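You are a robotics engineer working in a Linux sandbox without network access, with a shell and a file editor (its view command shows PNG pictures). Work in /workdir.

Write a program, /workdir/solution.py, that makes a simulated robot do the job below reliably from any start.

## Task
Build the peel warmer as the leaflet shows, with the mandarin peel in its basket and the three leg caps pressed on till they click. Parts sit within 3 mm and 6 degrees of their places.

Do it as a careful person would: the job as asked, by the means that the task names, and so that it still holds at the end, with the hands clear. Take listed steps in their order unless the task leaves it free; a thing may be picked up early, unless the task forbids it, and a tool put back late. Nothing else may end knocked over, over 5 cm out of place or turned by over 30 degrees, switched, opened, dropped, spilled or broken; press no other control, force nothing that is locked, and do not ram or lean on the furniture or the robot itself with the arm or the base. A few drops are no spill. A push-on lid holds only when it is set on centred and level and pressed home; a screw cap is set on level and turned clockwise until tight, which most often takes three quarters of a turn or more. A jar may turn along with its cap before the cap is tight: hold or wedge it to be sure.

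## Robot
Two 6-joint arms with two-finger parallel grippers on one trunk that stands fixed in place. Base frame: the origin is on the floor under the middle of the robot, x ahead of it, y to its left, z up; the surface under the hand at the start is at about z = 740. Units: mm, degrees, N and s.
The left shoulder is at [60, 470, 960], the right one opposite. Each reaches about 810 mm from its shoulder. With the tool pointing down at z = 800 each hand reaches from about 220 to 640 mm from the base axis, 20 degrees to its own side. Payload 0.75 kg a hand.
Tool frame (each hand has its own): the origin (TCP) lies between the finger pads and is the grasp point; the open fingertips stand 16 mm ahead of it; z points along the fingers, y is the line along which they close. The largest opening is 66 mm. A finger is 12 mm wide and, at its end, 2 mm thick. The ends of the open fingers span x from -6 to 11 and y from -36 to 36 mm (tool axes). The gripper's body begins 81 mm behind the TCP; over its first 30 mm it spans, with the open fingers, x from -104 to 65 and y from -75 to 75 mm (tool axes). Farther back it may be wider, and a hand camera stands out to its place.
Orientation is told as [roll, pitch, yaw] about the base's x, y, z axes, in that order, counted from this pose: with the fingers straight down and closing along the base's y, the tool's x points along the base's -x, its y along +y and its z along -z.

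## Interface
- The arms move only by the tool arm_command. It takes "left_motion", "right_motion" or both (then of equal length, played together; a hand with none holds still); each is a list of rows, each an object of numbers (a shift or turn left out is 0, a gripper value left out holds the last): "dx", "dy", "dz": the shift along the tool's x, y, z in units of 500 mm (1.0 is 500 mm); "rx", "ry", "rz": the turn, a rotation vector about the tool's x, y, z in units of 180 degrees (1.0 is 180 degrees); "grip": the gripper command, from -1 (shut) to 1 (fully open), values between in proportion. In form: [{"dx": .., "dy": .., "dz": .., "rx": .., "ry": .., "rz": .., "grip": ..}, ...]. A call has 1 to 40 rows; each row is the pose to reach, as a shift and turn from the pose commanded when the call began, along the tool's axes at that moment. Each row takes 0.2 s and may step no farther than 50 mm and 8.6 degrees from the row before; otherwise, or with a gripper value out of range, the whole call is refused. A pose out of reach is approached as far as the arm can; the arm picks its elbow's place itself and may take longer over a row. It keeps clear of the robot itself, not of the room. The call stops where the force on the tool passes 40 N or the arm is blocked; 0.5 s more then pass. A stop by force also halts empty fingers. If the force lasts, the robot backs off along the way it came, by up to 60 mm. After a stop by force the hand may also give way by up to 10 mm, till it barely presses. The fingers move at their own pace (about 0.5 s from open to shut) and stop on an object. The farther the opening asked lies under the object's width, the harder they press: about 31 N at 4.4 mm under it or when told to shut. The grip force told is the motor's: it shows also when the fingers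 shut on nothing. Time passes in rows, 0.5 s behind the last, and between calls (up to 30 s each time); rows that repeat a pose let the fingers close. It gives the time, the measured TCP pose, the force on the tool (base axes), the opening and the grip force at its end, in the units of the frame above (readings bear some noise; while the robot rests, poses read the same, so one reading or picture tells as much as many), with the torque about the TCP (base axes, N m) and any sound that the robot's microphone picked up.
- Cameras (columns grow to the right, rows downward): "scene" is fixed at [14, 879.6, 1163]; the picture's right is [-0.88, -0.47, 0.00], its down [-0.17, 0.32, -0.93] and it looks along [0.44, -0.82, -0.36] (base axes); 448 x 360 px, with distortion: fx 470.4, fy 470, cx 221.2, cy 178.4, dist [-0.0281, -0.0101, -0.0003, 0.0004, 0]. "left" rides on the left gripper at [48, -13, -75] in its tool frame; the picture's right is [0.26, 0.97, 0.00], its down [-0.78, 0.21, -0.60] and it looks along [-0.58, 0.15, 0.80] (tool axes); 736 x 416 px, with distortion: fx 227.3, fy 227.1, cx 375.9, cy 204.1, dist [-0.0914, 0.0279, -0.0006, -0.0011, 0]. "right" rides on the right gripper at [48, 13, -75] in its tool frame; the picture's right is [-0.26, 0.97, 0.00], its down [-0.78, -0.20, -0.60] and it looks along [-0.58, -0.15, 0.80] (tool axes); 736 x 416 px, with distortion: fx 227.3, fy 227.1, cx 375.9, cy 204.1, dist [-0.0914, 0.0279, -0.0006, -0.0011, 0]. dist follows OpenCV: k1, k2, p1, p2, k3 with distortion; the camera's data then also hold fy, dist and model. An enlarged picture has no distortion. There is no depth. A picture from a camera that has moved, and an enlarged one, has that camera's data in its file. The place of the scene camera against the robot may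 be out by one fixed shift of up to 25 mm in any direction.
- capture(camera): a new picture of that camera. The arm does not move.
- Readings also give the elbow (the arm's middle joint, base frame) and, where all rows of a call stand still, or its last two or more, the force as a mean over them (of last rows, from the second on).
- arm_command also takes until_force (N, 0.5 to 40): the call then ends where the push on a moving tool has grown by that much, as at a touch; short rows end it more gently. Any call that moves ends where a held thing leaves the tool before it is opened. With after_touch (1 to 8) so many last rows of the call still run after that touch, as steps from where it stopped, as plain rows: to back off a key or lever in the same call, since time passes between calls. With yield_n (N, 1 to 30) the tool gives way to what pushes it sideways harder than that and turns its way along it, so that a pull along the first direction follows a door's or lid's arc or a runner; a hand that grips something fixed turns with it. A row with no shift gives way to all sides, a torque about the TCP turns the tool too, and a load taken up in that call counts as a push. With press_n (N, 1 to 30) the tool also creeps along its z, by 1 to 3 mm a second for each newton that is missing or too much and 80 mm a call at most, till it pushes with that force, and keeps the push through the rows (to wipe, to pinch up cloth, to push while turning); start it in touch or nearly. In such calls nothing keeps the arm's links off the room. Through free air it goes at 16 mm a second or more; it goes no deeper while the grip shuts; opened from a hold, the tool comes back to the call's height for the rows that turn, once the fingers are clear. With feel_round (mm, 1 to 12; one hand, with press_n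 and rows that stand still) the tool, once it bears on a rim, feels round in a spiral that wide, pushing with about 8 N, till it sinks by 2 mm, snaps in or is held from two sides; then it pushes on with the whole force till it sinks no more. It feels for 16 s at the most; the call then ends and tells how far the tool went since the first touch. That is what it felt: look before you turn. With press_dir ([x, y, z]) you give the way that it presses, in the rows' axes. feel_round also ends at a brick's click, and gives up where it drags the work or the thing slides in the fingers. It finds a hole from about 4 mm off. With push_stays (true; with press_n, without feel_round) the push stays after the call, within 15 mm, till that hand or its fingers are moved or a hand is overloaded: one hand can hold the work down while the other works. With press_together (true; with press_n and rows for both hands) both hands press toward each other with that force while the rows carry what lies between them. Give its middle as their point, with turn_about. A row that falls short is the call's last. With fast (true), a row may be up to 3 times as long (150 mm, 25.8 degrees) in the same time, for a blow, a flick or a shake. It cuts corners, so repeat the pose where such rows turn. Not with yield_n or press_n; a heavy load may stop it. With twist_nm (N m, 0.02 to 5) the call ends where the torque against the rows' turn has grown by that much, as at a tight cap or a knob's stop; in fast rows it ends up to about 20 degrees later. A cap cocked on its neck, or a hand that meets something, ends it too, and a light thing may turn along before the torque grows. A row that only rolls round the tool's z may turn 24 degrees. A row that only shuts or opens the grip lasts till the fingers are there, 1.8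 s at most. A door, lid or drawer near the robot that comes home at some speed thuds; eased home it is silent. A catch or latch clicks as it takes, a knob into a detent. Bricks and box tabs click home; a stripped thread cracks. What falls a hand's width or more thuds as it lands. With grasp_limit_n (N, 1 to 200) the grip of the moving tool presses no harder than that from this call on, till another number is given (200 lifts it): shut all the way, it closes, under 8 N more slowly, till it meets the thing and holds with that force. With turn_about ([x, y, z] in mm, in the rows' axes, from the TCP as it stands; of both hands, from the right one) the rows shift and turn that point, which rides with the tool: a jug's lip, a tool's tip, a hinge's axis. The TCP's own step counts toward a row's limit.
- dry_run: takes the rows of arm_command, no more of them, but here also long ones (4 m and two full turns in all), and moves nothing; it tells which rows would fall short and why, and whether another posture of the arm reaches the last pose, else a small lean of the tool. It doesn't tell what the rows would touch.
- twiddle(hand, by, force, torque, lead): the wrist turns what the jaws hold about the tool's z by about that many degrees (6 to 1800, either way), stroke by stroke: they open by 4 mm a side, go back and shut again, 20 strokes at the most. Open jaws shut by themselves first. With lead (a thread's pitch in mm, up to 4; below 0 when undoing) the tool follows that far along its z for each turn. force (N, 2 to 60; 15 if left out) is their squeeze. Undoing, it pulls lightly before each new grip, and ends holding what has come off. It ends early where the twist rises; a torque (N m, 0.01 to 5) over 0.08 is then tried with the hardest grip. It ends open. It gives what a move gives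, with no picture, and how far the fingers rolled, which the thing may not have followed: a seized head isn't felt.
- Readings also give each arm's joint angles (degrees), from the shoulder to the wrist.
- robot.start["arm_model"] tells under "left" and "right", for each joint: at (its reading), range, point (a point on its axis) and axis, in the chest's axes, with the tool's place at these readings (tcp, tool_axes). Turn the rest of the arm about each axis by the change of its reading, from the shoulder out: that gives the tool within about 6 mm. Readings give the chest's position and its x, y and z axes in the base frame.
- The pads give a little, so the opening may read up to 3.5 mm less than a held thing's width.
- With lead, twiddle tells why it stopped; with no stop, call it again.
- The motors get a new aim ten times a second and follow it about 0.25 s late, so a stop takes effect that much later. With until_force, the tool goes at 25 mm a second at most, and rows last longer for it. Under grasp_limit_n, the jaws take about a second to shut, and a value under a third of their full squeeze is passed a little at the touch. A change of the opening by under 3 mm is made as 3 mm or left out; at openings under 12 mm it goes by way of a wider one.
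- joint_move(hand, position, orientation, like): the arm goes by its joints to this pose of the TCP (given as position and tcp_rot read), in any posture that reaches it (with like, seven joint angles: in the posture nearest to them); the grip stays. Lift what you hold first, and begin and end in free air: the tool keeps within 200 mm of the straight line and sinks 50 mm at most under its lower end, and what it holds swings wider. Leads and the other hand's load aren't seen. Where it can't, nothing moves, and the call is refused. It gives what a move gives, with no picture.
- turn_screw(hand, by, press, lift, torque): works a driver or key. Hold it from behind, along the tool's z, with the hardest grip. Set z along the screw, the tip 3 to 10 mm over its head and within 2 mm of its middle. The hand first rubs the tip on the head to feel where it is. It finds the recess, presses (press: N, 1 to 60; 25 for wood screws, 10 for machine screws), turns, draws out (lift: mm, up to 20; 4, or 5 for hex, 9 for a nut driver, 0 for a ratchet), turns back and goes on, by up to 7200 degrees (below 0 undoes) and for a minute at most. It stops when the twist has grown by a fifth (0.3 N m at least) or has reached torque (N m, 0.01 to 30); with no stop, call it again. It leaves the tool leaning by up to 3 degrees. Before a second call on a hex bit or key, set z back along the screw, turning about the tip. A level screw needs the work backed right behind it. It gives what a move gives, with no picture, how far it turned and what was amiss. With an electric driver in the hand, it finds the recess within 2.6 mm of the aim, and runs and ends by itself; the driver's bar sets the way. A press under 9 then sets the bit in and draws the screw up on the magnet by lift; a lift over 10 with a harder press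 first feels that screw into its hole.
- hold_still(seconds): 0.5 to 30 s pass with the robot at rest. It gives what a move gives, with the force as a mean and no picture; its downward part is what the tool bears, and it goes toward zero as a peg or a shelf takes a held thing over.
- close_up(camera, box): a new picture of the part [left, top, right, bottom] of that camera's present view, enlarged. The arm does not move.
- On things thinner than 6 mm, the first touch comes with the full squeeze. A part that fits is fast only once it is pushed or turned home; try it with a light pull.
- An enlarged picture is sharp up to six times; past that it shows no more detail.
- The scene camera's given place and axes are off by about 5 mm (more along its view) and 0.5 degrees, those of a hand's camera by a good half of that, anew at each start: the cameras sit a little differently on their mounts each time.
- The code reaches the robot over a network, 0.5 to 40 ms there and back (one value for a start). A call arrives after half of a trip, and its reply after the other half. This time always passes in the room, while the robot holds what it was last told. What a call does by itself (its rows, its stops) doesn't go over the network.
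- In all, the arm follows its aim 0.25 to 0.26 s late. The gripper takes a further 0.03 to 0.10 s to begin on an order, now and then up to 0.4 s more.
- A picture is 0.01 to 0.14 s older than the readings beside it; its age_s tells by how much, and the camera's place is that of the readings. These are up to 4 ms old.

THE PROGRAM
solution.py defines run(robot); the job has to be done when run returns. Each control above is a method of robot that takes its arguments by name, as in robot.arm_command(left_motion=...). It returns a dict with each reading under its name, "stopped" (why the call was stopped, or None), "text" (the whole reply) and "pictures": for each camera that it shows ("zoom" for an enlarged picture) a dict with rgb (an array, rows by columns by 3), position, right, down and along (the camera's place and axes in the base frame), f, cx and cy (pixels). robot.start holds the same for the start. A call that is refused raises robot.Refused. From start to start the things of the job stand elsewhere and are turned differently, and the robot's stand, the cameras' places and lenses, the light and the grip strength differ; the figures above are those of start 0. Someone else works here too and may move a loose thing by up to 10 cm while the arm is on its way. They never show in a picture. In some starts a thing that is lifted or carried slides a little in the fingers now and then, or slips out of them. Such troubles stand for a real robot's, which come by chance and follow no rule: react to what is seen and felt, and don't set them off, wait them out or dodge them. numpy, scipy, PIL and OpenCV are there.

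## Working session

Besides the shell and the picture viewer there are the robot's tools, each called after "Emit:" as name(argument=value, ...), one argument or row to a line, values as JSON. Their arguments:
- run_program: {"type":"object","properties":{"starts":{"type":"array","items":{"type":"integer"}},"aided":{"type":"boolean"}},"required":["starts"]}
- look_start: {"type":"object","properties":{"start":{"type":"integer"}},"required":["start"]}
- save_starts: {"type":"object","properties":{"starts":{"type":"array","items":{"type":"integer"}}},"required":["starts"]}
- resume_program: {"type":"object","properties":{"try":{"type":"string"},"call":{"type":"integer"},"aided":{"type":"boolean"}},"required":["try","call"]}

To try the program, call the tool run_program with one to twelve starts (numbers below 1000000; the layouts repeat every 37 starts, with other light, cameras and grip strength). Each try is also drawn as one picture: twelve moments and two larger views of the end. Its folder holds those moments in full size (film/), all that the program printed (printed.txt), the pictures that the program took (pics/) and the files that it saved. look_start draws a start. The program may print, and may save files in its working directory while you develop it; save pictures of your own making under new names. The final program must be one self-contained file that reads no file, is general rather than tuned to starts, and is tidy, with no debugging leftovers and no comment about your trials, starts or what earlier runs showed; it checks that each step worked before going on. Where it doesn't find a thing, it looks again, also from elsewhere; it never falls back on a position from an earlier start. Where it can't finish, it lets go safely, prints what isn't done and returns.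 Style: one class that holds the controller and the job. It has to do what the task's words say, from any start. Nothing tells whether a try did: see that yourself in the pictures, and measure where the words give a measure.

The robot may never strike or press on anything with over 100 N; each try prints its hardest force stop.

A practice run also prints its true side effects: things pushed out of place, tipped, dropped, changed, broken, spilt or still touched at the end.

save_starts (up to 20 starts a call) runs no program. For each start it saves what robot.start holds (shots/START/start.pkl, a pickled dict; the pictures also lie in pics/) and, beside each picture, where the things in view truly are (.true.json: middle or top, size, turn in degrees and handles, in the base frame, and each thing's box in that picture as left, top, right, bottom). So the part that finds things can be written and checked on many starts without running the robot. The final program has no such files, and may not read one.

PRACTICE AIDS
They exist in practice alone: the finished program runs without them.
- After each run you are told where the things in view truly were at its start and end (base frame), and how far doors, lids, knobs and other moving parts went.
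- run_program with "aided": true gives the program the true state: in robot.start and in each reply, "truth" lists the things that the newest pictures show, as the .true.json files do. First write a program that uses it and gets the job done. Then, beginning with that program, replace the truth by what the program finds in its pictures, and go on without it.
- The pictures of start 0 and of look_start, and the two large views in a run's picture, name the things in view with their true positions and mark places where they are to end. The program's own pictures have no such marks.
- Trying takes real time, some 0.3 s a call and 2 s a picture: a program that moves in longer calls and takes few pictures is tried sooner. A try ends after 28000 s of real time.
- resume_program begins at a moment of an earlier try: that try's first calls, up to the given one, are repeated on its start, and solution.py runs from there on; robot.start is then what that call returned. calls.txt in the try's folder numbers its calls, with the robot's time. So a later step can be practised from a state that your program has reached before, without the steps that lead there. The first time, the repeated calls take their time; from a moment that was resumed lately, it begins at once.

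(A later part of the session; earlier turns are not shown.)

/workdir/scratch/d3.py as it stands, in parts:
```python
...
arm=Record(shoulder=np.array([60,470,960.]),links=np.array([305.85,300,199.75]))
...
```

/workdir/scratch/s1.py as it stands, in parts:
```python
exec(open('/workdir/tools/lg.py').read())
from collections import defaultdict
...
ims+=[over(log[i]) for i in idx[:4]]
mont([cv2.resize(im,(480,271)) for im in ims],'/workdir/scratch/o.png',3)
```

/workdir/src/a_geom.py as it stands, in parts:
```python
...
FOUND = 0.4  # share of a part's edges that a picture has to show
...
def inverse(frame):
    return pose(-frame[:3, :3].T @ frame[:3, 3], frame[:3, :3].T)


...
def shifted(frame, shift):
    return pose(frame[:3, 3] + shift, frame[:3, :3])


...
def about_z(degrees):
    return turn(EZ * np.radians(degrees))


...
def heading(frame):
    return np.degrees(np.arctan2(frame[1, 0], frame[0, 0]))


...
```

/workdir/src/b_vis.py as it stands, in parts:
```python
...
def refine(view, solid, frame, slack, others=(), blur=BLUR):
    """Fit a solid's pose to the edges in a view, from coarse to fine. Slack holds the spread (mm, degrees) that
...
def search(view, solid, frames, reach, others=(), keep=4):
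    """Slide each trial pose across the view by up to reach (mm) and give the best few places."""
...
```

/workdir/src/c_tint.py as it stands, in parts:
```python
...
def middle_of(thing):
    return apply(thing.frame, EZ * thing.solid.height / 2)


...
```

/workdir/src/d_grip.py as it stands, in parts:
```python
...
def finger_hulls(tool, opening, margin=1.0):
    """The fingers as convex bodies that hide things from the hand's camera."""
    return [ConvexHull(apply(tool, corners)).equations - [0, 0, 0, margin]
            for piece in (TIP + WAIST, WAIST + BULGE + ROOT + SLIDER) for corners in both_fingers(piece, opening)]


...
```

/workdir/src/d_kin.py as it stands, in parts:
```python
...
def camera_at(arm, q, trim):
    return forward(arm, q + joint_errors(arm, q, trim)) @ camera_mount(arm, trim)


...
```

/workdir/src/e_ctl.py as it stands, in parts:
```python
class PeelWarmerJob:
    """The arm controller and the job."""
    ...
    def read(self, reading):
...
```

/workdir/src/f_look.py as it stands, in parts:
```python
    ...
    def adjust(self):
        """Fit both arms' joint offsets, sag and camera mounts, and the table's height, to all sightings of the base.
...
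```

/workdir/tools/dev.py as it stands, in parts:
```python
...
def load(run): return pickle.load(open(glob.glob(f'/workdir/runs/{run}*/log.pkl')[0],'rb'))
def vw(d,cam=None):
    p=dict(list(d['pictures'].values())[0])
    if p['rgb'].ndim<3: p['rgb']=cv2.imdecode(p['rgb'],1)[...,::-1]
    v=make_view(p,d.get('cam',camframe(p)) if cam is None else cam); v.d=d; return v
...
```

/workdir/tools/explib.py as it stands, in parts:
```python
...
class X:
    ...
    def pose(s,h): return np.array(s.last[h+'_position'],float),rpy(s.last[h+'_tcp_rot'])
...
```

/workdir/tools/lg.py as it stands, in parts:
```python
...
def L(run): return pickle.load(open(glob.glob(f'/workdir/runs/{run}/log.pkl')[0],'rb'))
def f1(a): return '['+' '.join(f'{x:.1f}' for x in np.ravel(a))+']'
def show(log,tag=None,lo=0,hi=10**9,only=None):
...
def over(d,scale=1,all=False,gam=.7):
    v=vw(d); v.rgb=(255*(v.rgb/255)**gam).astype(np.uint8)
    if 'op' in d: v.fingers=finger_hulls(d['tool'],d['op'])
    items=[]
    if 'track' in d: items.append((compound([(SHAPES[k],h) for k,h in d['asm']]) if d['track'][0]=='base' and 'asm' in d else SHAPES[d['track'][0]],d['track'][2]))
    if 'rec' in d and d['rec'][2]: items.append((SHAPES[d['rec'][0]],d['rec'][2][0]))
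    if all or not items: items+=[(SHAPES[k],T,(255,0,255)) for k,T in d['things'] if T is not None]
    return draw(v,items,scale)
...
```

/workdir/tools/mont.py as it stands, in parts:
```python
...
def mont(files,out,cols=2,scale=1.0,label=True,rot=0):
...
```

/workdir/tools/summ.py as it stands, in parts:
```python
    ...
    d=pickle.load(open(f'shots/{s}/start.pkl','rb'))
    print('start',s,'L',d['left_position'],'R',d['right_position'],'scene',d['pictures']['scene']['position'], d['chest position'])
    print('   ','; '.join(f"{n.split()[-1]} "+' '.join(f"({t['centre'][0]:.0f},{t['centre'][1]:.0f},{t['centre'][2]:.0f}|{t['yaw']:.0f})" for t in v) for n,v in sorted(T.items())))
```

Emit:
run_program(
  starts=[61,2,5,11,18,25],
  aided=false,
)

```text
start 61: the program ran to its end; ended at 1442 s after 1181 calls; force stops 0; side effects: none; picture: runs/050_start61/film.png
truly, at the start (base frame, mm): peel warmer base middle [471.0, 60.0, 755.0], turned -96.0 degrees; tealight holder middle [304.0, 177.0, 754.0], turned -143.0 degrees; tealight middle [356.0, 303.0, 756.0], turned -15.0 degrees; glass chimney middle [306.0, 438.0, 774.0], turned -82.0 degrees; brass leg middle [415.0, 215.0, 807.0], turned -90.0 degrees; brass leg middle [480.0, 215.0, 807.0], turned -90.0 degrees; brass leg middle [545.0, 215.0, 807.0], turned -90.0 degrees; pot ring middle [489.0, 375.0, 759.0], turned -90.0 degrees; copper pot middle [512.0, -111.0, 776.0], turned -89.0 degrees; steeping basket middle [533.0, -317.0, 772.0], turned 28.0 degrees; mandarin peel middle [321.0, -130.0, 758.0], turned -48.0 degrees; copper lid middle [410.0, -184.0, 764.0], turned -89.0 degrees; leg cap middle [348.0, -323.0, 757.0], turned -64.0 degrees; leg cap middle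 [423.0, -73.0, 757.0], turned 52.0 degrees; leg cap middle [335.0, -62.0, 757.0], turned 135.0 degrees; peel warmer parts board middle [435.0, 330.0, 753.0], turned -90.0 degrees
truly, at the end (base frame, mm): peel warmer base middle [471.0, 60.0, 755.0], turned -96.0 degrees; tealight holder middle [470.0, 60.0, 758.0], turned 139.0 degrees; tealight middle [471.0, 59.0, 767.0], turned 5.0 degrees; glass chimney middle [470.0, 60.0, 778.0], turned 140.0 degrees; brass leg middle [532.0, 53.0, 811.0], turned -70.0 degrees; brass leg middle [434.0, 10.0, 811.0], turned -118.0 degrees; brass leg middle [446.0, 116.0, 811.0], turned -106.0 degrees; pot ring middle [480.0, 59.0, 856.0], turned -96.0 degrees; copper pot middle [472.0, 61.0, 850.0], turned -139.0 degrees; steeping basket middle [472.0, 60.0, 866.0], turned -40.0 degrees; copper lid middle [471.0, 60.0, 897.0], turned -158.0 degrees; leg cap middle [446.0, 116.0, 869.0], turned 51.0 degrees; leg cap middle [434.0, 10.0, 869.0], turned 95.0 degrees; leg cap middle [532.0, 53.0, 869.0], turned 128.0 degrees; peel warmer parts board middle [435.0, 330.0, 753.0], turned -90.0 degrees; peel warmer parts board middle [438.0, -204.0, 744.0], turned -89.0 degrees
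tealight holder: INJECTED DROP
tealight: INJECTED DROP
glass chimney: INJECTED DROP
leg: INJECTED DROP
pot ring: INJECTED DROP
leg cap: INJECTED DROP
copper pot: INJECTED DROP
steeping basket: INJECTED DROP
mandarin peel: INJECTED DROP
copper lid: INJECTED DROP
The peel warmer is built.
cpu 167

start 2: the program ran to its end; ended at 1512 s after 1280 calls; force stops 0; side effects: none; picture: runs/050_start2/film.png
truly, at the start (base frame, mm): peel warmer base middle [535.0, -35.0, 755.0], turned -90.0 degrees; tealight holder middle [346.0, 156.0, 754.0], turned -168.0 degrees; tealight middle [521.0, 213.0, 756.0], turned 1.0 degrees; glass chimney middle [405.0, 354.0, 774.0], turned 98.0 degrees; brass leg middle [437.0, 158.0, 807.0], turned -92.0 degrees; brass leg middle [502.0, 156.0, 807.0], turned -92.0 degrees; brass leg middle [567.0, 154.0, 807.0], turned -92.0 degrees; pot ring middle [517.0, 315.0, 759.0], turned -92.0 degrees; copper pot middle [560.0, -208.0, 776.0], turned -90.0 degrees; steeping basket middle [651.0, -383.0, 769.0], turned 170.0 degrees; mandarin peel middle [366.0, -152.0, 758.0], turned 151.0 degrees; copper lid middle [457.0, -280.0, 764.0], turned -90.0 degrees; leg cap middle [421.0, -501.0, 749.0], turned 8.0 degrees; leg cap middle [445.0, -208.0, 757.0], turned 53.0 degrees; leg cap middle [506.0, -446.0, 757.0], turned -44.0 degrees; peel warmer parts board middle [461.0, 272.0, 753.0], turned -92.0 degrees
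truly, at the end (base frame, mm): peel warmer base middle [535.0, -35.0, 755.0], turned -90.0 degrees; tealight holder middle [535.0, -35.0, 758.0], turned 97.0 degrees; tealight middle [535.0, -34.0, 767.0], turned 61.0 degrees; glass chimney middle [535.0, -35.0, 778.0], turned 145.0 degrees; brass leg middle [597.0, -35.0, 811.0], turned -162.0 degrees; brass leg middle [504.0, -89.0, 811.0], turned 171.0 degrees; brass leg middle [504.0, 19.0, 811.0], turned -103.0 degrees; pot ring middle [531.0, -43.0, 856.0], turned 150.0 degrees; copper pot middle [536.0, -34.0, 850.0], turned -150.0 degrees; steeping basket middle [535.0, -34.0, 866.0], turned -175.0 degrees; copper lid middle [535.0, -34.0, 897.0], turned -150.0 degrees; leg cap middle [597.0, -35.0, 869.0], turned -103.0 degrees; leg cap middle [504.0, 19.0, 869.0], turned 150.0 degrees; leg cap middle [504.0, -89.0, 869.0], turned 27.0 degrees; peel warmer parts board middle [485.0, -300.0, 744.0], turned -90.0 degrees; peel warmer parts board middle [461.0, 273.0, 753.0], turned -92.0 degrees
tealight holder: INJECTED DROP
tealight: INJECTED DROP
glass chimney: INJECTED DROP
leg: INJECTED DROP
pot ring: INJECTED DROP
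leg cap: INJECTED DROP
copper pot: INJECTED DROP
steeping basket: INJECTED DROP
mandarin peel: INJECTED DROP
copper lid: INJECTED DROP
copper lid: stopped in row 4 (right hand): the held thing left the tool; the commanded pose is now the measured one
The peel warmer is built.
cpu 170

start 5: the program ran to its end; ended at 1258 s after 1046 calls; force stops 0; side effects: none; picture: runs/050_start5/film.png
truly, at the start (base frame, mm): peel warmer base middle [485.0, 65.0, 755.0], turned -90.0 degrees; tealight holder middle [341.0, 165.0, 752.0], turned 89.0 degrees; tealight middle [365.0, 291.0, 756.0], turned 44.0 degrees; glass chimney middle [304.0, 475.0, 773.0], turned -18.0 degrees; brass leg middle [415.0, 215.0, 807.0], turned -90.0 degrees; brass leg middle [480.0, 215.0, 807.0], turned -90.0 degrees; brass leg middle [545.0, 215.0, 807.0], turned -90.0 degrees; pot ring middle [489.0, 375.0, 759.0], turned -90.0 degrees; copper pot middle [510.0, -108.0, 776.0], turned -90.0 degrees; steeping basket middle [562.0, -270.0, 772.0], turned 109.0 degrees; mandarin peel middle [382.0, -348.0, 758.0], turned 12.0 degrees; copper lid middle [358.0, -218.0, 764.0], turned 15.0 degrees; leg cap middle [393.0, -16.0, 749.0], turned -12.0 degrees; leg cap middle [341.0, -102.0, 757.0], turned -23.0 degrees; leg cap middle [410.0, -79.0, 757.0], turned 78.0 degrees; peel warmer parts board middle [435.0, -200.0, 744.0], turned -90.0 degrees
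truly, at the end (base frame, mm): peel warmer base middle [485.0, 65.0, 755.0], turned -90.0 degrees; tealight holder middle [485.0, 65.0, 758.0], turned 91.0 degrees; tealight middle [486.0, 66.0, 767.0], turned -16.0 degrees; glass chimney middle [485.0, 65.0, 778.0], turned 25.0 degrees; brass leg middle [547.0, 65.0, 811.0], turned 175.0 degrees; brass leg middle [454.0, 11.0, 812.0], turned -111.0 degrees; brass leg middle [454.0, 119.0, 812.0], turned -100.0 degrees; pot ring middle [494.0, 65.0, 856.0], turned -90.0 degrees; copper pot middle [485.0, 66.0, 850.0], turned -136.0 degrees; steeping basket middle [606.0, -236.0, 775.0], turned 104.0 degrees; mandarin peel middle [382.0, -348.0, 758.0], turned 12.0 degrees; copper lid middle [358.0, -218.0, 764.0], turned 15.0 degrees; peel warmer parts board middle [435.0, 330.0, 753.0], turned -90.0 degrees; peel warmer parts board middle [435.0, -200.0, 744.0], turned -90.0 degrees
tealight holder: INJECTED DROP
tealight: INJECTED DROP
glass chimney: INJECTED DROP
pot ring: INJECTED DROP
leg cap: not seated yet
leg cap: it is not where it was
copper pot: INJECTED DROP
steeping basket: INJECTED DROP
steeping basket: there is no way to take it
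steeping basket: there is no way to take it
steeping basket: there is no way to take it
steeping basket: there is no way to take it
steeping basket: there is no way to take it
steeping basket: there is no way to take it
steeping basket: there is no way to take it
steeping basket: there is no way to take it
steeping basket: there is no way to take it
steeping basket: there is no way to take it
steeping basket: there is no way to take it
Giving up: the steeping basket could not be fitted
Not fitted: steeping basket, mandarin peel, copper lid
cpu 148

start 11: the program ran to its end; ended at 1296 s after 1045 calls; force stops 0; side effects: none; picture: runs/050_start11/film.png
truly, at the start (base frame, mm): peel warmer base middle [497.0, 17.0, 755.0], turned -97.0 degrees; tealight holder middle [317.0, 141.0, 754.0], turned 91.0 degrees; tealight middle [334.0, 295.0, 756.0], turned 26.0 degrees; glass chimney middle [355.0, 402.0, 774.0], turned 38.0 degrees; brass leg middle [412.0, 170.0, 807.0], turned -87.0 degrees; brass leg middle [477.0, 174.0, 807.0], turned -87.0 degrees; brass leg middle [542.0, 177.0, 807.0], turned -87.0 degrees; pot ring middle [478.0, 334.0, 759.0], turned -87.0 degrees; copper pot middle [516.0, -155.0, 776.0], turned -89.0 degrees; steeping basket middle [579.0, -273.0, 772.0], turned 176.0 degrees; mandarin peel middle [373.0, -337.0, 758.0], turned -157.0 degrees; copper lid middle [414.0, -228.0, 764.0], turned -89.0 degrees; leg cap middle [388.0, -123.0, 757.0], turned 168.0 degrees; leg cap middle [450.0, -309.0, 757.0], turned 155.0 degrees; leg cap middle [344.0, -99.0, 757.0], turned 83.0 degrees; peel warmer parts board middle [442.0, -248.0, 744.0], turned -89.0 degrees
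truly, at the end (base frame, mm): peel warmer base middle [497.0, 17.0, 755.0], turned -96.0 degrees; tealight holder middle [497.0, 17.0, 758.0], turned 49.0 degrees; tealight middle [498.0, 17.0, 767.0], turned 115.0 degrees; glass chimney middle [498.0, 17.0, 778.0], turned -88.0 degrees; brass leg middle [559.0, 10.0, 811.0], turned -140.0 degrees; brass leg middle [460.0, -33.0, 811.0], turned -86.0 degrees; brass leg middle [472.0, 74.0, 812.0], turned -93.0 degrees; pot ring middle [506.0, 16.0, 856.0], turned -96.0 degrees; copper pot middle [497.0, 17.0, 850.0], turned -123.0 degrees; steeping basket middle [629.0, -237.0, 776.0], turned 107.0 degrees; mandarin peel middle [373.0, -337.0, 758.0], turned -157.0 degrees; copper lid middle [414.0, -228.0, 764.0], turned -89.0 degrees; leg cap middle [472.0, 74.0, 869.0], turned 149.0 degrees; leg cap middle [460.0, -33.0, 869.0], turned 87.0 degrees; leg cap middle [559.0, 10.0, 869.0], turned 137.0 degrees; peel warmer parts board middle [426.0, 286.0, 753.0], turned -87.0 degrees
tealight holder: INJECTED DROP
tealight: INJECTED DROP
glass chimney: INJECTED DROP
leg: INJECTED DROP
pot ring: INJECTED DROP
leg cap: INJECTED DROP
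copper pot: INJECTED DROP
steeping basket: INJECTED DROP
steeping basket: there is no way to take it
steeping basket: there is no way to take it
steeping basket: there is no way to take it
steeping basket: there is no way to take it
steeping basket: there is no way to take it
steeping basket: there is no way to take it
steeping basket: there is no way to take it
steeping basket: there is no way to take it
steeping basket: there is no way to take it
steeping basket: there is no way to take it
steeping basket: there is no way to take it
Giving up: the steeping basket could not be fitted
Not fitted: steeping basket, mandarin peel, copper lid
cpu 182

start 18: the program ran to its end; ended at 1469 s after 1227 calls; force stops 0; side effects: none; picture: runs/050_start18/film.png
truly, at the start (base frame, mm): peel warmer base middle [461.0, 61.0, 755.0], turned -95.0 degrees; tealight holder middle [308.0, 347.0, 754.0], turned -117.0 degrees; tealight middle [412.0, 276.0, 756.0], turned -83.0 degrees; glass chimney middle [367.0, 456.0, 774.0], turned -81.0 degrees; brass leg middle [414.0, 234.0, 807.0], turned -90.0 degrees; brass leg middle [479.0, 234.0, 807.0], turned -90.0 degrees; brass leg middle [544.0, 234.0, 807.0], turned -90.0 degrees; pot ring middle [488.0, 394.0, 759.0], turned -90.0 degrees; copper pot middle [509.0, -139.0, 776.0], turned -93.0 degrees; steeping basket middle [528.0, -289.0, 772.0], turned 84.0 degrees; mandarin peel middle [285.0, -342.0, 758.0], turned -94.0 degrees; copper lid middle [403.0, -206.0, 764.0], turned -93.0 degrees; leg cap middle [320.0, -249.0, 757.0], turned 99.0 degrees; leg cap middle [435.0, -363.0, 757.0], turned 169.0 degrees; leg cap middle [376.0, -99.0, 757.0], turned -73.0 degrees; peel warmer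 parts board middle [430.0, -228.0, 744.0], turned -93.0 degrees
truly, at the end (base frame, mm): peel warmer base middle [460.0, 61.0, 755.0], turned -95.0 degrees; tealight holder middle [461.0, 61.0, 758.0], turned 165.0 degrees; tealight middle [460.0, 61.0, 767.0], turned 68.0 degrees; glass chimney middle [461.0, 61.0, 778.0], turned -39.0 degrees; brass leg middle [522.0, 56.0, 812.0], turned -143.0 degrees; brass leg middle [425.0, 10.0, 812.0], turned -121.0 degrees; brass leg middle [434.0, 117.0, 812.0], turned -110.0 degrees; pot ring middle [455.0, 53.0, 856.0], turned 145.0 degrees; copper pot middle [460.0, 62.0, 850.0], turned -122.0 degrees; steeping basket middle [459.0, 62.0, 867.0], turned 16.0 degrees; mandarin peel middle [457.0, 62.0, 855.0], turned -149.0 degrees; copper lid middle [459.0, 62.0, 898.0], turned -159.0 degrees; leg cap middle [522.0, 56.0, 869.0], turned -2.0 degrees; leg cap middle [425.0, 10.0, 869.0], turned 117.0 degrees; leg cap middle [434.0, 118.0, 869.0], turned -77.0 degrees; peel warmer parts board middle [434.0, 349.0, 753.0], turned -90.0 degrees
tealight holder: INJECTED DROP
tealight: INJECTED DROP
glass chimney: INJECTED DROP
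leg: INJECTED DROP
pot ring: INJECTED DROP
leg cap: INJECTED DROP
copper pot: INJECTED DROP
steeping basket: INJECTED DROP
mandarin peel: INJECTED DROP
mandarin peel: it cannot be seated as it lies in the fingers
copper lid: INJECTED DROP
The peel warmer is built.
cpu 171

start 25: the program ran to its end; ended at 81 s after 46 calls; force stops 0; side effects: none; picture: runs/050_start25/film.png
truly, at the start (base frame, mm): peel warmer base middle [412.0, 25.0, 755.0], turned 95.0 degrees; tealight holder middle [281.0, 164.0, 752.0], turned 31.0 degrees; tealight middle [372.0, 313.0, 756.0], turned -104.0 degrees; glass chimney middle [331.0, 427.0, 774.0], turned -71.0 degrees; brass leg middle [415.0, 165.0, 807.0], turned -90.0 degrees; brass leg middle [480.0, 165.0, 807.0], turned -90.0 degrees; brass leg middle [545.0, 165.0, 807.0], turned -90.0 degrees; pot ring middle [489.0, 325.0, 759.0], turned -90.0 degrees; copper pot middle [524.0, -146.0, 776.0], turned 99.0 degrees; steeping basket middle [555.0, -303.0, 772.0], turned 8.0 degrees; mandarin peel middle [387.0, -412.0, 756.0], turned -35.0 degrees; copper lid middle [294.0, -304.0, 764.0], turned -128.0 degrees; leg cap middle [413.0, -166.0, 757.0], turned -93.0 degrees; leg cap middle [395.0, -355.0, 757.0], turned -171.0 degrees; leg cap middle [448.0, -376.0, 757.0], turned -112.0 degrees; peel warmer parts board middle [435.0, -250.0, 744.0], turned -90.0 degrees
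truly, at the end (base frame, mm): peel warmer base middle [412.0, 25.0, 755.0], turned 95.0 degrees; tealight holder middle [281.0, 164.0, 752.0], turned 31.0 degrees; tealight middle [372.0, 313.0, 756.0], turned -104.0 degrees; glass chimney middle [331.0, 427.0, 774.0], turned -71.0 degrees; brass leg middle [415.0, 165.0, 807.0], turned -90.0 degrees; brass leg middle [480.0, 165.0, 807.0], turned -90.0 degrees; brass leg middle [545.0, 165.0, 807.0], turned -90.0 degrees; pot ring middle [489.0, 325.0, 759.0], turned -90.0 degrees; copper pot middle [524.0, -146.0, 776.0], turned 99.0 degrees; steeping basket middle [555.0, -303.0, 772.0], turned 8.0 degrees; mandarin peel middle [387.0, -412.0, 756.0], turned -35.0 degrees; copper lid middle [294.0, -304.0, 764.0], turned -128.0 degrees; leg cap middle [413.0, -166.0, 757.0], turned -93.0 degrees; leg cap middle [395.0, -355.0, 757.0], turned -171.0 degrees; leg cap middle [448.0, -376.0, 757.0], turned -112.0 degrees; peel warmer parts board middle [435.0, 280.0, 753.0], turned -90.0 degrees
Giving up: the sightings of the base do not agree
Not fitted: tealight holder, tealight, glass chimney, leg, leg, leg, pot ring, leg cap, leg cap, leg cap, copper pot, steeping basket, mandarin peel, copper lid
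cpu 7
```

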